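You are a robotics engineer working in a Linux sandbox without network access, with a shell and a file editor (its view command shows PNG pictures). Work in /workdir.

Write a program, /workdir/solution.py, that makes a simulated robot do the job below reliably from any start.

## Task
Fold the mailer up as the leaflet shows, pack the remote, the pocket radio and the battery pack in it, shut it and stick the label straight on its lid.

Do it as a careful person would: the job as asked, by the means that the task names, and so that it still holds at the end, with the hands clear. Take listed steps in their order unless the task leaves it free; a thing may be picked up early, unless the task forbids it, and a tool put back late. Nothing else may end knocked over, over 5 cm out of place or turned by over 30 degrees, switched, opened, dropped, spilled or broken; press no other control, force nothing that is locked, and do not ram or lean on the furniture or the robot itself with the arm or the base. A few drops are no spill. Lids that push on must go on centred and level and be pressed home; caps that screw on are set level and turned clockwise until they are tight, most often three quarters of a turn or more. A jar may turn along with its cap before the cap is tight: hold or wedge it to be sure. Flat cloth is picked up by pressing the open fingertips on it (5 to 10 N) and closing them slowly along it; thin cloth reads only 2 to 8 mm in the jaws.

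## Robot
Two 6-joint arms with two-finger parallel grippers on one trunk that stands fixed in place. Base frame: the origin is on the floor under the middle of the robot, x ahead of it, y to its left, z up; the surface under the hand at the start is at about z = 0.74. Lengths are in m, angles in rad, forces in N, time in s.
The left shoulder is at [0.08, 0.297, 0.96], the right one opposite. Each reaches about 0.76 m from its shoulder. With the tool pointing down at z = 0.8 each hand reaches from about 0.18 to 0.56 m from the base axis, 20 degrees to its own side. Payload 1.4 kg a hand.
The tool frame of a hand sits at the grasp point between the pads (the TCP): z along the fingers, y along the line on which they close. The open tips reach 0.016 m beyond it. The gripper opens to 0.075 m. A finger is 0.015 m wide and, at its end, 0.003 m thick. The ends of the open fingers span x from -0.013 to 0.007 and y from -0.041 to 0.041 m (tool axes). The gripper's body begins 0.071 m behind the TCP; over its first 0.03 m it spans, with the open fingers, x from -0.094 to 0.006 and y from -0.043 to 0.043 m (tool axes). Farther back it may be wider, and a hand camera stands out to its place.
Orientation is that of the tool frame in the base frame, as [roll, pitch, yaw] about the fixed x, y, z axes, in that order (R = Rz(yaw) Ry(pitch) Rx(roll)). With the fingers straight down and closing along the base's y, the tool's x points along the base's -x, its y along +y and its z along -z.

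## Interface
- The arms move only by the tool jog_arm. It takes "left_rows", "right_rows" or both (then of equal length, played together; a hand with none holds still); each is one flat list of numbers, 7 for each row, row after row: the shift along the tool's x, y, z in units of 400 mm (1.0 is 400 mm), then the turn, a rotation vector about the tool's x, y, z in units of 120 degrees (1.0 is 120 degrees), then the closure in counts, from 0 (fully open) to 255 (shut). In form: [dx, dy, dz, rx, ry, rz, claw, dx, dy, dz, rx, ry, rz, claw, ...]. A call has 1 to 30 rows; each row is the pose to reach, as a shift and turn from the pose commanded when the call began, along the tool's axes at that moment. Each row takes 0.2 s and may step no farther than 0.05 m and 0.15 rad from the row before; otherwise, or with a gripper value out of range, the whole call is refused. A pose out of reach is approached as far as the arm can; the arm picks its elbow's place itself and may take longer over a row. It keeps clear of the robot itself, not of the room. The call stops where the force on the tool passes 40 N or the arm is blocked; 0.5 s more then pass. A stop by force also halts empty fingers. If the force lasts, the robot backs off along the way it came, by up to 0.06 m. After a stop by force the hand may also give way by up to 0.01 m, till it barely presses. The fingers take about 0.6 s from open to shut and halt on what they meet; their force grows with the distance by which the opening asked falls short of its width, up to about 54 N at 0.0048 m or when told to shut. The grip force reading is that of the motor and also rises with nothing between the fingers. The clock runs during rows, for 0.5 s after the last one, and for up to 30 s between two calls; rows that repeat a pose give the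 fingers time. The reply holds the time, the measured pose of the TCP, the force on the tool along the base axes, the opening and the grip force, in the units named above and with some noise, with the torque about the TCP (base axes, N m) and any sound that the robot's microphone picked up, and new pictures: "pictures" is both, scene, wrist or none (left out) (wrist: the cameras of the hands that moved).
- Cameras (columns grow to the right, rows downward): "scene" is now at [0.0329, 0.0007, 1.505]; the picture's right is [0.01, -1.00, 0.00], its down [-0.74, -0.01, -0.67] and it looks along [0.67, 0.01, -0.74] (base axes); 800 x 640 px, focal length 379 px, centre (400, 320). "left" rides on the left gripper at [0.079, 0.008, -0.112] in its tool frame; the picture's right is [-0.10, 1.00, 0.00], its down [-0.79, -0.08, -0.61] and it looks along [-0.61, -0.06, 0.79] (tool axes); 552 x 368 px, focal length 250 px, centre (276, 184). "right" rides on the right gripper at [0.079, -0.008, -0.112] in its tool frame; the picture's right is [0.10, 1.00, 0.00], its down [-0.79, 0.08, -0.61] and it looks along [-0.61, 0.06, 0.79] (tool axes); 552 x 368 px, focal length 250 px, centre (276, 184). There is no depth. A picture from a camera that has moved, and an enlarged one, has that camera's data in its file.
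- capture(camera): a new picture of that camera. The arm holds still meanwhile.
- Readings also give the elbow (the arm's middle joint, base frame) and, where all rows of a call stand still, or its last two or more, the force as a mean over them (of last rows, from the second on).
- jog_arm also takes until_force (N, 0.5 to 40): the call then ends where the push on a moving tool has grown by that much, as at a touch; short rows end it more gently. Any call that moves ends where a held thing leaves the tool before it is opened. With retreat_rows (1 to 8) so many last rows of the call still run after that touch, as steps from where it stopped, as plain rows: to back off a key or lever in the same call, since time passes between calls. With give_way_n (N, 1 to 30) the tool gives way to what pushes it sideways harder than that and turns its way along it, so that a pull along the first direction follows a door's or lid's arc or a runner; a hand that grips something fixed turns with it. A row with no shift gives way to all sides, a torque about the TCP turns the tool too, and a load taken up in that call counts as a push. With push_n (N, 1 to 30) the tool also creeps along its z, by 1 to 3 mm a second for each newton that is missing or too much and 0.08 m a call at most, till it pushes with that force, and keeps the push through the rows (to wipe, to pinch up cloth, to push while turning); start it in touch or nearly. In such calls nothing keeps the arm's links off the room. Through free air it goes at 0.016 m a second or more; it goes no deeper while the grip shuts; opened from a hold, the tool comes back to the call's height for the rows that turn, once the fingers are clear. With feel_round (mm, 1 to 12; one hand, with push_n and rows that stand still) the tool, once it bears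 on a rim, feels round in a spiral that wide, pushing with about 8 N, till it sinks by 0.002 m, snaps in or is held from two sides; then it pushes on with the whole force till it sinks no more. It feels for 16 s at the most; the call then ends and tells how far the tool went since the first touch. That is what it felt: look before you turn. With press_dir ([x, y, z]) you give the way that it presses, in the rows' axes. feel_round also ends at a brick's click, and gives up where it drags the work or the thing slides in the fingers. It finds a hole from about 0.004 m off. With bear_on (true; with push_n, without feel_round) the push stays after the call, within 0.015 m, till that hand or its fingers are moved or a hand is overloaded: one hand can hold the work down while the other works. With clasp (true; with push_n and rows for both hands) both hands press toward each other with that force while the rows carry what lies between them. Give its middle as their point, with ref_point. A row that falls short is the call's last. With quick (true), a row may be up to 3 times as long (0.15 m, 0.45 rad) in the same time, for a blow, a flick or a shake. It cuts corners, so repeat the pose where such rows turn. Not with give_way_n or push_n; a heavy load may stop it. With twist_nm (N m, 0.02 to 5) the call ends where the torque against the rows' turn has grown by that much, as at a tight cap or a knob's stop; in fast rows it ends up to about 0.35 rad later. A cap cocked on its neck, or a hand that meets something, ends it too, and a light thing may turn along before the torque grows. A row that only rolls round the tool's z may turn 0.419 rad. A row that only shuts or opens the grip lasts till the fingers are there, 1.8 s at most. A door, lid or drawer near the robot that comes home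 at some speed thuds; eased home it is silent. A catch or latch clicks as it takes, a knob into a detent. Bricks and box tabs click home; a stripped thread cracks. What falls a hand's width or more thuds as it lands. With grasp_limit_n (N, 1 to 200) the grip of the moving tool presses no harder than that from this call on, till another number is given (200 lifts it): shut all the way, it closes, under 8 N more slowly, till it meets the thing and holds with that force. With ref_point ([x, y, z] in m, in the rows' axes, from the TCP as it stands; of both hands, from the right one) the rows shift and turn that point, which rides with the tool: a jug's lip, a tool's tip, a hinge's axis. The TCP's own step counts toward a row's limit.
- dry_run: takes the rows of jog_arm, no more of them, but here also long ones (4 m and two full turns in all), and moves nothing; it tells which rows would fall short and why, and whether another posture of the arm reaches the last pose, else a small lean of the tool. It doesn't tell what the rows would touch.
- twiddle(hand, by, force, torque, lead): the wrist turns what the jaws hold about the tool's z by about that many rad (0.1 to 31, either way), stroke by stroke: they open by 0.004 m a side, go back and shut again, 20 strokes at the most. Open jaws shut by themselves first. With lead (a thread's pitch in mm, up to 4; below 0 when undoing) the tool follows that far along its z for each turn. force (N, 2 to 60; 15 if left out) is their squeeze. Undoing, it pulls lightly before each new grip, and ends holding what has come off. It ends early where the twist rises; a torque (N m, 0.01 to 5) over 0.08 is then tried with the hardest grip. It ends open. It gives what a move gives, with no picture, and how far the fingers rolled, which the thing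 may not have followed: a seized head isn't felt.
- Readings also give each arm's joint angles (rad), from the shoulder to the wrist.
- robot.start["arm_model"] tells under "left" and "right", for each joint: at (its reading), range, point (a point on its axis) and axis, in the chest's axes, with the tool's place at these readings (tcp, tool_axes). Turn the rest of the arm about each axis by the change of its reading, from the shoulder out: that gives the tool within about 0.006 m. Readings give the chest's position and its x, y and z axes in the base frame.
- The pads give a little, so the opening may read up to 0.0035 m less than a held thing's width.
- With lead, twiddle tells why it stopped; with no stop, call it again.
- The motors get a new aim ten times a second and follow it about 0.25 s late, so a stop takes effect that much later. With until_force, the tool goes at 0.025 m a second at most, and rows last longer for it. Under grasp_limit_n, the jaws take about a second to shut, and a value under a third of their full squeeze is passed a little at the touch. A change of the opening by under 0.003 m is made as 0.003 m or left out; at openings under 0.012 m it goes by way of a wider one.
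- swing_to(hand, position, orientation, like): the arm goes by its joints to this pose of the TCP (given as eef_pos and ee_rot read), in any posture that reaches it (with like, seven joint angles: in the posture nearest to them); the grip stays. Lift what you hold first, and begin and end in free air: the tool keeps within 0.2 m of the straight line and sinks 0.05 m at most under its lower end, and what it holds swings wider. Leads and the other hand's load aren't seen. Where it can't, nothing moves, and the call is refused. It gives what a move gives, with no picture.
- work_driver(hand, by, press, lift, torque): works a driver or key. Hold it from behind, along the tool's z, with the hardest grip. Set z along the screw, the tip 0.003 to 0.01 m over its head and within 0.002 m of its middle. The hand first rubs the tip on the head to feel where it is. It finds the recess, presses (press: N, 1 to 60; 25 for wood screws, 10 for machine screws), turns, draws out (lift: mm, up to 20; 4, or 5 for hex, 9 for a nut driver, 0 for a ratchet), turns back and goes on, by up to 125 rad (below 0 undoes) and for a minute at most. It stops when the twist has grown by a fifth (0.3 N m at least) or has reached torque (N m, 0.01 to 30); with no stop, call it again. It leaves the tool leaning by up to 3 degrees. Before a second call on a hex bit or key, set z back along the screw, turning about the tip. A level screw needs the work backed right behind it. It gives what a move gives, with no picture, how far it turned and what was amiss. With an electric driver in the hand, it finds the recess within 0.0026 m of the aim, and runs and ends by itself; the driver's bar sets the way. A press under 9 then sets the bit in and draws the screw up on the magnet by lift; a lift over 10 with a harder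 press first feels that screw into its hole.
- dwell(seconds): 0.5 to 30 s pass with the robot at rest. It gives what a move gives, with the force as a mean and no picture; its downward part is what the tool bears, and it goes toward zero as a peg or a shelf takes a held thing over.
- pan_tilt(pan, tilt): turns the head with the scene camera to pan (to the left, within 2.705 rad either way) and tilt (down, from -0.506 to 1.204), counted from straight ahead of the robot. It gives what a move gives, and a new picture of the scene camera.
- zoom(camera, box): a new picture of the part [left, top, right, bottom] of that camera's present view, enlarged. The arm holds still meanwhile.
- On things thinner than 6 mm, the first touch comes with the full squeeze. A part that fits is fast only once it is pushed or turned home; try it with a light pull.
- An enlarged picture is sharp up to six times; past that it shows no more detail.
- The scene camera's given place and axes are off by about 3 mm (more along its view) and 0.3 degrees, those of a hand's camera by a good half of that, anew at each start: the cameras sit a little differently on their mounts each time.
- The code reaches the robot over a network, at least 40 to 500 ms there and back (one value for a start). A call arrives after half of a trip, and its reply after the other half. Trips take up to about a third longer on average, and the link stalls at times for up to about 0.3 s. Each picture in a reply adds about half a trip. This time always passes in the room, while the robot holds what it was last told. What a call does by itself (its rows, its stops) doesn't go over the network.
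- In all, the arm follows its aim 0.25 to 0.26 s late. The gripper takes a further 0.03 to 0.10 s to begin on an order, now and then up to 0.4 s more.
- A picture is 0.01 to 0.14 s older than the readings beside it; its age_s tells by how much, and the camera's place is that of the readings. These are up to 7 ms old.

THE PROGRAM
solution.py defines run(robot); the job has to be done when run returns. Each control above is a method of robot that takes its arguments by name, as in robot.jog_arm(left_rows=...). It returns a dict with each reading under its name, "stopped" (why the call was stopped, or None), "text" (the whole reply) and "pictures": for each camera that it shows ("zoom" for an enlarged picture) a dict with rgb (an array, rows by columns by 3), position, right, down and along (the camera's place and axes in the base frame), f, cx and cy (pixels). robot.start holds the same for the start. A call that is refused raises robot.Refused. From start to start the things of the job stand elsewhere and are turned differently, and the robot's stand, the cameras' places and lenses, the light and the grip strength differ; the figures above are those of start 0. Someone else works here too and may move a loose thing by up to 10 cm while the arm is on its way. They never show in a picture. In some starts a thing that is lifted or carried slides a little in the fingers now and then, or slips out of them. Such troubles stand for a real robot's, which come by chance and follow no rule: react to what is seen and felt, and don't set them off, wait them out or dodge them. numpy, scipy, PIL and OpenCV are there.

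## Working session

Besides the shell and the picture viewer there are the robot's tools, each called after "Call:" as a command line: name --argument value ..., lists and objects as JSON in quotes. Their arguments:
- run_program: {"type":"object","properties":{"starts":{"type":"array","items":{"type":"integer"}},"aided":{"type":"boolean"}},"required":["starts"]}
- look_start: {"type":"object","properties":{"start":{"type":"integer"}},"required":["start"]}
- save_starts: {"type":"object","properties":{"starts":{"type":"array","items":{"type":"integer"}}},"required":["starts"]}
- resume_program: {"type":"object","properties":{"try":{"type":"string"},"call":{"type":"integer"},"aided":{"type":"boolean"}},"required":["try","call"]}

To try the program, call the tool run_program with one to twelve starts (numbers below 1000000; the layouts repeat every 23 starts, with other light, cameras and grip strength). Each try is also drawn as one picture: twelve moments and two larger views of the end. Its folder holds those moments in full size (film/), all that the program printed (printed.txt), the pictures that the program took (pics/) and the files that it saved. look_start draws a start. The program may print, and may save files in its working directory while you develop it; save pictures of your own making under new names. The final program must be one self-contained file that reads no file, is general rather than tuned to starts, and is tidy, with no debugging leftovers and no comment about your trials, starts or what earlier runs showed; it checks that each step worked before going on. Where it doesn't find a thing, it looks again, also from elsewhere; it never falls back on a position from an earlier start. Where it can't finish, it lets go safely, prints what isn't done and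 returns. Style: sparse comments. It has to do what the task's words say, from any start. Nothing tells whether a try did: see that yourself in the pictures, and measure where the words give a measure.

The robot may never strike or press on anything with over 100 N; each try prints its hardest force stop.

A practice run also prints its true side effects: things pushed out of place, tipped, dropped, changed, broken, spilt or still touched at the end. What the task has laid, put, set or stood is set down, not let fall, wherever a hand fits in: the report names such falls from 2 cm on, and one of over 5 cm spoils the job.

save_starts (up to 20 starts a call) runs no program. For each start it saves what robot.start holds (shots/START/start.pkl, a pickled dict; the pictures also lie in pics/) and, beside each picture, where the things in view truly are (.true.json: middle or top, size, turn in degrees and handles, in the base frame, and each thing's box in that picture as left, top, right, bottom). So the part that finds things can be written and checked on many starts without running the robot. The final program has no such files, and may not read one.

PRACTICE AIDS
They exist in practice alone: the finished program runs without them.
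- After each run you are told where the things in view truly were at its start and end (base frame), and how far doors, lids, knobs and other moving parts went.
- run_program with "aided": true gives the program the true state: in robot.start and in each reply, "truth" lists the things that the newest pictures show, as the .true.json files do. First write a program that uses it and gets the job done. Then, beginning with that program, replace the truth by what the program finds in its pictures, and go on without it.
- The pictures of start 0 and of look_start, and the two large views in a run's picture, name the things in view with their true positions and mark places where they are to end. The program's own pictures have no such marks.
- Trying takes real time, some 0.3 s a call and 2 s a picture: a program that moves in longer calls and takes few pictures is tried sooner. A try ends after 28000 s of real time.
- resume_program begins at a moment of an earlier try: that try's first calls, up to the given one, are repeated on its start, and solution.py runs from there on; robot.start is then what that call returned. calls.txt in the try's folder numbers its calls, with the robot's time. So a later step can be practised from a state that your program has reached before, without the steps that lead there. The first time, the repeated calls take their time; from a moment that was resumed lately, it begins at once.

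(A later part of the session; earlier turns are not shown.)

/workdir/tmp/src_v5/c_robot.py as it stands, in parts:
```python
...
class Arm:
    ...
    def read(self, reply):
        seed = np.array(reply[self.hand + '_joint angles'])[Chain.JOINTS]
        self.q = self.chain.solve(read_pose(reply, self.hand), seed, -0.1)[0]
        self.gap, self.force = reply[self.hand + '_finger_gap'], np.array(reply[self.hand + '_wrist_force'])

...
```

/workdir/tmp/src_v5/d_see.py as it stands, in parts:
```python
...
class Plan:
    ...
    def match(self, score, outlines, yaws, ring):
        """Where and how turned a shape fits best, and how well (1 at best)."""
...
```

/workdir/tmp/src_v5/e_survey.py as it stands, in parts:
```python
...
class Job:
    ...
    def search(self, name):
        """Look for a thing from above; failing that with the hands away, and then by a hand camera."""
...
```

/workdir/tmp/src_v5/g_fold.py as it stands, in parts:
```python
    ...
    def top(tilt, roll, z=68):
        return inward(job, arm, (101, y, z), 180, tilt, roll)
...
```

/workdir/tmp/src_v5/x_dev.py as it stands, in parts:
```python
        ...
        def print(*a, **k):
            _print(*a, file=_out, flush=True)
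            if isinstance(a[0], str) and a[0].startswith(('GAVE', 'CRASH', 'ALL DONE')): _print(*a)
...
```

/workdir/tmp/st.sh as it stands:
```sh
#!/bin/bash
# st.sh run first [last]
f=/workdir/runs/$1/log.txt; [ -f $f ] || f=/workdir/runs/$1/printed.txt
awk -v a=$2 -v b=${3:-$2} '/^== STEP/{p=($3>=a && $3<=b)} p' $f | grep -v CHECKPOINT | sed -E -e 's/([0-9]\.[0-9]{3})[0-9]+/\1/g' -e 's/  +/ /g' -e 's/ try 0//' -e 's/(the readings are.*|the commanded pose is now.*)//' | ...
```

```bash
cd /workdir; cat > tmp/c2.py <<'E'
import re,sys,glob,os
for run in sorted(glob.glob('runs/05[1-8]_start*')):
    if not os.path.exists(run+'/log.txt'): continue
    T=open(run+'/log.txt').read()
    for part in T.split('== STEP')[1:]:
        if 'lock the' not in part[:30]: continue
        out=''; st={}
        for l in part.split('\n'):
            for k,v in re.findall(r'(top|inner)[LR]=(\d+)',l): st[k]=v
            m=re.match(r'\d+ gap ([\d.]+) ([\d.]+) ([\d.]+) . \[(.*?)\]',l)
            if 'heard' in l: out+='*'*l.count('click')
            if m and float(m[1])<0.02: out+=f' {float(m[2])*1e3:.1f}/{float(m[3]):.0f}N {st.get("top")}+{st.get("inner")}|'
            m=re.search(r'LOOK.*top[LR]:\d+/(\d+) inner[LR]:\d+/(\d+)',l)
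            if 'top pressed' in l: out+=' P'
            if m and out and 'try' not in l: out+=f' => {m[1]}+{m[2]}'
        print(run[5:].replace('_start','_'),part[4:20].split()[2][0],out[:230])
E
python3 tmp/c2.py
```

```text
052_0 r  18.7/0N 73+100| 14.8/7N 73+100| 11.2/9N 69+109| 10.9/6N 69+109| 13.8/0N 69+109| 10.9/8N 69+109| 10.7/6N 69+109| 13.5/0N 69+109| 10.4/8N 69+109| 10.1/6N 69+109| 13.0/0N 69+109| 9.4/4N 72+109| 9.6/4N 76+104|
052_0 l  20.0/16N 83+86| 14.0/0N 75+104| 11.2/1N 75+104| 11.2/0N 75+104| 14.3/0N 75+104| 10.4/2N 75+104| 10.4/1N 79+100| 13.3/0N 79+100| 10.4/1N 79+100|** 9.9/3N 79+100|
052_10 r  19.9/7N 81+87| 13.4/0N 81+100| 10.5/0N 81+100|** 10.5/0N 81+100|
052_10 l  18.9/2N 77+94| 14.1/0N 70+108|** 10.3/1N 80+99| 10.5/1N 80+99|
052_11 r  20.8/14N 37+105| 17.5/28N 37+112| 15.8/37N 37+115| 14.3/31N 40+115| 17.7/31N 37+115| 16.0/36N 37+115| 14.5/30N 43+115| 17.5/29N 39+115| 15.5/37N 39+115| 13.8/30N 44+115| 17.0/26N 40+115| 14.5/37N 44+115| 11.8/23N 44+123|
052_11 l  17.3/3N 48+122| 13.0/4N 53+122| 10.3/5N 57+122| 10.3/6N 57+122| 13.5/2N 57+119| 10.5/4N 57+119| 10.5/3N 57+119| 13.5/1N 57+119| 10.3/6N 57+119| 9.7/4N 57+119| 14.3/1N 57+119| 8.3/54N 57+119| 8.3/54N 57+119|
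052_3 r  18.0/12N 75+95| 14.1/0N 70+107| 10.1/0N 77+103|** 10.3/0N 82+97|
052_3 l  17.8/11N 76+93| 13.6/0N 80+99|** 10.8/1N 80+99| 10.8/1N 80+99|
052_6 r  18.8/0N 75+95| 13.9/8N 70+104| 10.4/2N 70+109| 10.7/3N 70+109| 13.6/0N 70+106| 9.3/5N 70+110| 9.3/6N 73+107| 14.2/0N 73+107| 9.9/2N 73+104| 9.6/2N 79+101| 14.8/0N 79+101| 8.4/54N 79+101| 8.4/54N 79+101|
052_6 l  18.6/0N 77+93| 13.9/0N 70+107| 11.3/6N 70+107| 11.0/5N 70+107| 13.9/0N 70+107| 10.4/3N 70+107| 10.4/4N 70+107| 13.3/0N 70+107| 9.9/7N 70+110| 9.3/4N 80+100| 13.3/0N 80+100|** 9.6/4N 80+100| 9.3/4N 80+100|
052_8 r  20.4/14N 82+85| 14.6/5N 72+102| 11.4/4N 69+108| 11.5/5N 69+108| 14.3/1N 69+108| 11.5/7N 69+108| 11.4/7N 69+108| 14.4/1N 69+105| 10.0/7N 69+110| 9.7/5N 69+110| 13.4/0N 76+104| 9.6/3N 76+104| 9.6/3N 79+101|
052_8 l  20.3/7N 82+84| 15.1/6N 73+100| 12.0/10N 69+107| 12.1/10N 69+107| 15.8/9N 72+100| 11.2/9N 69+108| 10.3/3N 69+108| 14.3/0N 69+108| 8.5/48N 73+108| 8.5/49N 73+108| 14.5/0N 73+108| 8.5/57N 73+105| 8.5/57N 73+105|
052_9 r  19.6/3N 68+94| 13.2/3N 71+103| 11.2/10N 71+107| 11.2/5N 71+107| 14.3/0N 67+107| 9.9/4N 67+112| 9.9/4N 67+112| 14.1/0N 67+112| 8.8/26N 67+112| 9.9/2N 67+112| 14.1/0N 64+112| 9.9/5N 64+115| 9.7/3N 64+115| 38.5/58N 6+109| 37.0/58N 6
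058_1 r  31.4/52N 1+125| 14.3/3N 48+125| 11.1/3N 54+125| 10.6/3N 57+121| 13.9/1N 53+121| 10.2/4N 57+121| 9.9/3N 57+121| 31.9/52N 2+118| 29.5/52N 2+118| 27.4/45N 2+122| 31.4/52N 0+127| 22.8/48N 0+135| 19.9/45N 0+140| 16.1/46N 0+147| 13.9/2
058_13 r  19.4/2N 77+93| 13.5/0N 77+101|** 10.5/1N 81+101| 10.5/0N 81+98|
058_13 l  17.5/9N 74+97| 12.4/5N 70+107| 10.3/0N 80+100|** 10.3/0N 80+100|
058_17 r  19.4/0N 70+109| 14.6/0N 70+109| 10.8/2N 70+109| 10.8/4N 70+109| 13.8/0N 70+109| 10.0/1N 74+106|** 10.0/0N 81+99|
058_17 l 
058_18 r  19.2/0N 80+99|** 14.3/0N 80+99| 11.5/0N 80+99| 11.2/0N 83+99|
058_18 l  20.1/13N 83+83| 15.2/7N 73+99| 11.8/10N 69+107| 11.2/7N 69+107| 13.9/0N 69+107| 13.9/0N 69+107| 10.9/1N 69+107| P P
058_20 r  19.0/2N 77+94| 13.9/0N 70+108| 10.6/1N 70+108| 10.6/2N 70+108| 14.6/0N 70+108| 10.8/0N 70+108| 10.8/0N 70+108| P P
058_20 l  19.0/1N 77+94| 14.2/0N 70+107| 10.3/1N 79+101|** 10.3/1N 82+97|
058_21 r  17.4/6N 74+98| 14.5/6N 71+104| 11.3/5N 71+108| 11.0/2N 71+108| 13.9/0N 71+108| 11.0/0N 71+108| 9.9/0N 74+108|** P
058_21 l 
058_22 r  19.4/2N 76+95| 13.7/0N 70+108| 10.8/1N 79+100| 10.4/0N 79+100| 13.7/1N 79+100|** 10.8/0N 79+100| 10.8/0N 79+100|
058_22 l  18.7/8N 79+91| 15.1/0N 72+102| 10.4/1N 79+102|** 10.4/1N 83+97|
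```

```bash
cd /workdir; W=165 tmp/st.sh 058_start1 12 14 | cut -c1-165 | head -90
```

```text
== STEP 12 raise the right side
 choose the side r [-15.0, 28.0] room -11 slack 0.72 feeder:-11@0/arm8
232 tilted l [-20 -67 23] aim [-18 -73 21] F [0 1 2] (395 233 -90 t9) 
235 outer up r [102 -15 57] aim [79 -21 72] F [8 -1 1] (396 232 -90) outerR=90
236 fold (90, 5, 15, 35, 0, 5) r [102 -19 82] aim [84 -21 98] F [0 2 -1] (396 232 -90) topR=4
237 fold (90, 10, 38, 32, 0, 5) r [87 -20 112] aim [80 -22 117] F [1 0 -1] (396 232 -90) innerR=9 topR=12
238 fold (90, 35, 38, 25, 0, 5) r [74 -21 104] aim [73 -26 97] F [11 -6 2] (396 232 -90) innerR=14 topR=27 bearR=94
239 fold (90, 60, 38, 20, 0, 5) r [64 -21 91] aim [73 -27 72] F [5 -3 4] (396 232 -90) innerR=26 topR=39 bearR=97
240 fold (80, 85, 38, 20, 0, 5) r [65 -18 82] aim [89 -27 56] F [7 -5 4] (396 232 -90) innerR=46 topR=34 bearR=94
241 fold (74, 98, 38, 20, 0, 5) r [69 -17 80] aim [98 -27 49] F [-8 5 3] (396 232 -90) innerR=56 outerR=87 bearR=88
242 held r [70 -17 79] aim [98 -27 49] F [-3 -0 4] (396 232 -90) 
244 LOOK32 share 0.84 at [391 232 -90] moved [1 1 0] err [-5 -0 0] topL:40/19 outerR:48/50 topR:36/18 innerR:15/31 | innerR=31 topR=18 outerR=50
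== STEP 13 stand the back wall up
247 carried l [-17 -68 7] aim [-44 -104 -19] F [-2 -3 17] (396 81 -89) 
248 LOOK33 share 0.89 at [391 81 -89] moved [1 1 1] err [-5 -0 0] topL:40/19 innerL:11/31 | 
 choose the lid r [180.0, 60.0, 45.0] room -10 slack 0.25 wingR:-10@1/fin15
250 upright r [78 55 153] aim [75 39 150] F [-1 12 -1] (394 80 -90 t1) wingR=-8 lid=7 back=92
252 LOOK34 share 0.92 at [389 80 -90] moved [-2 -1 -1] err [-5 -0 0] back:86/86 topL:40/19 innerL:11/31 | wingR=-2 back=86
== STEP 14 lock the right side
 choose the side r [-15.0, 28.0] room -13 slack 0.71 feeder:-13@0/fin9 arm:-1@3/fin15
254 roll (np.float64(53.358), np.float64(49.174), 42, 42, 0.06, 2) r [155 -8 79] aim [154 -8 80] F [1 -1 -1] (394 80 -90) outerR=58
255 roll (72, np.float64(69.587), 42, 30, 0.06, 3) r [117 -11 78] aim [117 -15 74] F [1 -1 1] (394 80 -90) topR=23 innerR=37 outerR=81
256 roll (88, 90, 42, 12, 0.056, 4) r [95 -16 63] aim [101 -23 53] F [5 -3 3] (394 80 -90) topR=42 innerR=59 outerR=90
257 roll (90, 98, 40, 0, 0.054, 6) r [92 -19 58] aim [101 -30 47] F [6 -3 4] (394 80 -90) topR=49 innerR=67
258 roll (90, 118, 42, 0, 0.052, 8) r [93 -24 38] aim [105 -35 29] F [-1 2 3] (394 80 -90) innerR=86 topR=53 outerR=86
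259 roll (90, 135, 42, 0, 0.042, 10) r [97 -31 21] aim [109 -41 15] F [-0 1 2] (394 80 -90) innerR=106
 ! 260 jog_arm ['left hand out of reach, approached as far as the arm can: row 3 (row 3: the arm would meet the other arm; short by 0.006 m and 0.017 rad)']
lock the right side: it found no way there; nothing moved
270 LOOK35 share 0.92 at [388 77 -90] moved [-1 -2 -1] err [-5 -1 -0] topL:38/19 innerL:13/31 outerR:49/nan topR:49/26 | wingL=0 topR=26
273 clamped 0.002 l [-22 -62 9] aim [-20 -64 10] F [-0 -2 2] (396 76 -93 t1) back=83 outerR=51
275 LOOK36 share 0.92 at [392 77 -93] moved [4 -1 -3] err [-5 -0 -0] topL:38/19 innerL:13/31 | 
 choose the side r [-35.0, 28.0] room -8 slack 0.58 feeder:-8@0/fin12
 ! 276 jog_arm ['stopped in row 16 (right hand): the force on the tool passed its limit at 40 N (
lock the right side: a hand met something
286 LOOK37 share 0.92 at [396 77 -92] moved [4 0 1] err [-5 -0 -0] topL:37/19 innerL:14/31 outerR:48/nan topR:45/26 | 
289 clamped 0.002 l [-21 -62 10] aim [-20 -64 10] F [0 -0 2] (404 74 -94 t1) 
291 LOOK38 share 0.93 at [399 74 -95] moved [3 -3 -3] err [-5 0 0] topL:37/19 innerL:14/31 | 
293 carried l [-22 -66 5] aim [-48 -98 -19] F [0 3 15] (398 81 -89) 
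294 LOOK39 share 0.92 at [393 81 -89] moved [3 1 1] err [-5 0 -0] topL:37/19 innerL:14/31 | 
 choose the side r [-15.0, 28.0] room -7 slack 0.76 feeder:-7@0/fin12
296 roll (np.float64(52.990), np.float64(91.762), 42, 42, 0.06, 2) r [132 -8 61] aim [133 -10 59] F [2 -2 1] (398 81 -89) topR=29 innerR=72 outerR=56
297 roll (72, np.float64(91.762), 42, 30, 0.06, 3) r [113 -12 59] aim [115 -16 56] F [3 -1 0] (398 81 -89) topR=32 innerR=79 outerR=70
298 roll (88, np.float64(91.762), 42, 12, 0.056, 4) r [94 -17 58] aim [101 -24 51] F [2 -2 3] (398 81 -89) outerR=84 bearR=112
299 roll (90, np.float64(99.762), 40, 0, 0.054, 6) r [87 -20 58] aim [101 -30 46] F [4 -2 5] (398 81 -89) outerR=90 bearR=124
300 roll (90, 118, 42, 0, 0.052, 8) r [84 -18 56] aim [105 -36 29] F [1 -1 9] (398 81 -89) 
301 roll (90, 135, 42, 0, 0.042, 10) r [83 -19 54] aim [109 -41 14] F [1 -3 17] (398 81 -89) innerR=98 topR=16 fearR=108 bearR=121
302 gap 0.033 0.040 35.0 r [84 -18 54] aim [96 -26 7] F [6 -7 25] (398 82 -89) innerR=114 topR=1 fearR=115 bearR=116
303 gap 0.026 0.036 52.5 r [87 -17 54] aim [100 -26 7] F [5 -7 24] (398 82 -89) topR=-4 innerR=120 fearR=112
304 gap 0.019 0.031 52.0 r [90 -17 54] aim [103 -26 8] F [5 -8 24] (398 82 -89) innerR=125 fearR=108 bearR=110
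 ! 305 jog_arm ['stopped in row 3 (right hand): the held thing left the tool; 
307 gap 0.014 0.014 3.4 r [98 -15 21] aim [102 -20 14] F [1 -2 3] (399 83 -89) fearR=90 topR=48 bearR=90
308 gap 0.010 0.011 3.3 r [100 -16 17] aim [109 -29 1] F [1 0 5] (399 83 -89) topR=54
309 gap 0.010 0.010 2.9 r [100 -17 4] aim [115 -37 -19] F [1 -2 9] (399 83 -89) innerR=121 topR=57 back=91
311 gap 0.014 0.013 0.7 r [99 -18 12] aim [102 -20 14] F [-1 -0 -3] (399 83 -89) topR=53
312 gap 0.010 0.010 3.8 r [101 -19 9] aim [109 -29 1] F [-1 0 3] (399 83 -89) topR=57
313 gap 0.010 0.009 3.4 r [101 -20 4] aim [115 -37 -19] F [1 -1 9] (399 83 -89) 
317 LOOK40 share 0.89 at [394 82 -89] moved [1 1 0] err [-5 -0 0] back:85/nan outerR:51/52 topR:44/33 innerR:39/73 | innerR=73 topR=33 outerR=52
lock the right side: 34 degrees short
 choose the side r [-15.0, 28.0] room -6 slack 0.77 feeder:-6@0/fin12
319 roll (np.float64(56.059), np.float64(82.200), 42, 42, 0.06, 2) r [132 -9 67] aim [132 -10 65] F [1 -2 1] (399 82 -89) 
320 roll (72, np.float64(86.100), 42, 30, 0.06, 3) r [115 -15 61] aim [115 -16 61] F [1 0 -2] (399 82 -89) innerR=78 outerR=59
321 roll (88, 90, 42, 12, 0.056, 4) r [96 -19 59] aim [101 -24 53] F [2 1 3] (399 82 -89) innerR=82 outerR=73 bearR=115
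322 roll (90, 98, 40, 0, 0.054, 6) r [92 -20 59] aim [101 -30 47] F [2 -1 5] (399 82 -89) outerR=78
323 roll (90, 118, 42, 0, 0.052, 8) r [91 -20 57] aim [105 -36 28] F [1 -1 14] (399 82 -89) innerR=86
324 roll (90, 135, 42, 0, 0.042, 10) r [91 -21 56] aim [109 -41 14] F [5 -6 19] (399 82 -89) innerR=110 topR=9 outerR=81
325 gap 0.033 0.040 36.6 r [90 -17 57] aim [96 -26 7] F [9 -8 26] (401 84 -88) innerR=114 topR=5 bearR=112
326 gap 0.026 0.035 49.1 r [92 -16 57] aim [100 -26 7] F [10 -7 26] (401 84 -88) outerR=84
327 gap 0.019 0.031 51.8 r [92 -16 57] aim [103 -26 7] F [9 -9 24] (401 84 -88) topR=2 innerR=118
328 gap 0.014 0.029 51.8 r [94 -15 58] aim [102 -20 14] F [9 -10 23] (402 85 -88) bearR=108
329 gap 0.010 0.027 44.7 r [95 -16 55] aim [109 -29 1] F [7 -10 28] (402 85 -88) innerR=122 bearR=105
 ! 330 jog_arm ['stopped in row 4 (right hand): the force on the tool passed its limit at 43 N (
lock the right side: a hand met something
339 LOOK41 share 0.92 at [395 82 -89] moved [1 0 0] err [-5 -0 -1] topL:35/18 innerL:15/30 outerR:48/nan | 
342 clamped 0.002 l [-17 -61 11] aim [-20 -64 10] F [-0 -3 2] (404 79 -90 t1) back=83 outerR=51 bearR=89
344 LOOK42 share 0.92 at [399 80 -91] moved [4 -2 -3] err [-5 -0 -0] topL:35/18 innerL:15/30 bearR:96/89 | 
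 choose the side r [-15.0, 28.0] room -9 slack 0.73 feeder:-9@0/fin15 arm:2@3/fin15
346 roll (np.float64(53.057), np.float64(96.869), 42, 42, 0.06, 2) r [132 -8 52] aim [132 -10 56] F [2 -1 -2] (404 80 -91) topR=26 innerR=91 bearR=92
347 roll (72, np.float64(96.869), 42, 30, 0.06, 3) r [111 -10 55] aim [115 -16 52] F [3 -4 2] (404 80 -91) outerR=71 bearR=118
348 roll (88, np.float64(96.869), 42, 12, 0.056, 4) r [93 -15 52] aim [101 -23 48] F [6 -4 4] (404 80 -91) innerR=94 outerR=80 bearR=110
349 roll (90, np.float64(104.869), 40, 0, 0.054, 6) r [90 -17 55] aim [102 -30 43] F [3 -2 6] (404 80 -91) 
350 roll (90, 118, 42, 0, 0.052, 8) r [89 -18 54] aim [105 -35 29] F [4 -3 12] (404 80 -91) innerR=99 topR=22
351 roll (90, 135, 42, 0, 0.042, 10) r [90 -18 53] aim [109 -40 14] F [8 -8 20] (404 80 -91) innerR=116 topR=4
352 gap 0.033 0.039 35.5 r [83 -7 54] aim [96 -25 7] F [10 -6 24] (410 89 -89) innerR=121 topR=0 outerR=84 bearR=106
353 gap 0.026 0.034 44.9 r [85 -7 54] aim [100 -25 7] F [9 -6 23] (410 89 -89) innerR=124
354 gap 0.019 0.031 52.2 r [85 -7 54] aim [103 -25 8] F [8 -6 24] (410 89 -89) innerR=127 bearR=103
355 gap 0.014 0.022 48.5 r [89 -5 55] aim [102 -20 14] F [3 -5 20] (411 89 -89) topR=-4 innerR=135 outerR=87 bearR=90 wingR=3
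356 gap 0.010 0.019 45.0 r [89 -7 52] aim [109 -28 1] F [7 -8 27] (411 89 -89) innerR=140 wingR=9
357 gap 0.010 0.016 46.1 r [90 -8 48] aim [116 -36 -19] F [10 -12 35] (411 89 -89) topR=-7 innerR=147 outerR=90 wingR=18
 ! 358 dwell ['stopped (right hand): the force on the tool passed its limit at 40 N (
359 gap 0.014 0.013 2.3 r [92 -0 68] aim [102 -20 14] F [1 1 -2] (413 85 -89 t1) topR=23 innerR=122 wingR=3
```

```bash
cd /workdir; ls; wc -l src/*.py; cat build.py; cat tmp/full.py; cat tmp/ed.py
```

```text
build.py
pics
runs
shots
solution.py
src
start0
tmp
   120 src/a_core.py
   104 src/b_model.py
   367 src/c_robot.py
   263 src/d_see.py
   154 src/d_track.py
   202 src/e_survey.py
   104 src/f_plan.py
    92 src/f_slide.py
   444 src/g_fold.py
   129 src/h_shut.py
   167 src/i_pack.py
   104 src/j_label.py
   170 src/k_run.py
   126 src/x_dev.py
  2546 total
import sys,glob,pickle,base64,zlib
parts=[open(f).read() for f in sorted(glob.glob('src/[a-w]_*.py'))]
if len(sys.argv)>1:
    parts.append(open('src/x_dev.py').read())
    if len(sys.argv)>2:
        raw=open(sys.argv[2],'rb').read(); print('resume at call',pickle.loads(raw)['calls'])
        parts.append('STATE = %r\n'%base64.b64encode(zlib.compress(raw)))
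    parts.append(open(sys.argv[1]).read())
s=''.join(parts); compile(s,'solution.py','exec'); open('solution.py','w').write(s)
def run(robot):
    dev_run(robot, quiet=True)
def sub(f,a,b,n=1):
    f='/workdir/src/'+f+'.py'; s=open(f).read(); assert s.count(a)>=1,(f,a); s=s.replace(a,b) if n==0 else s.replace(a,b,n); open(f,'w').write(s)
def cut(f,start,end,new=''):
    f='/workdir/src/'+f+'.py'; s=open(f).read(); i=s.index(start); j=s.index(end,i) if end else len(s); open(f,'w').write(s[:i]+new+s[j:])
```

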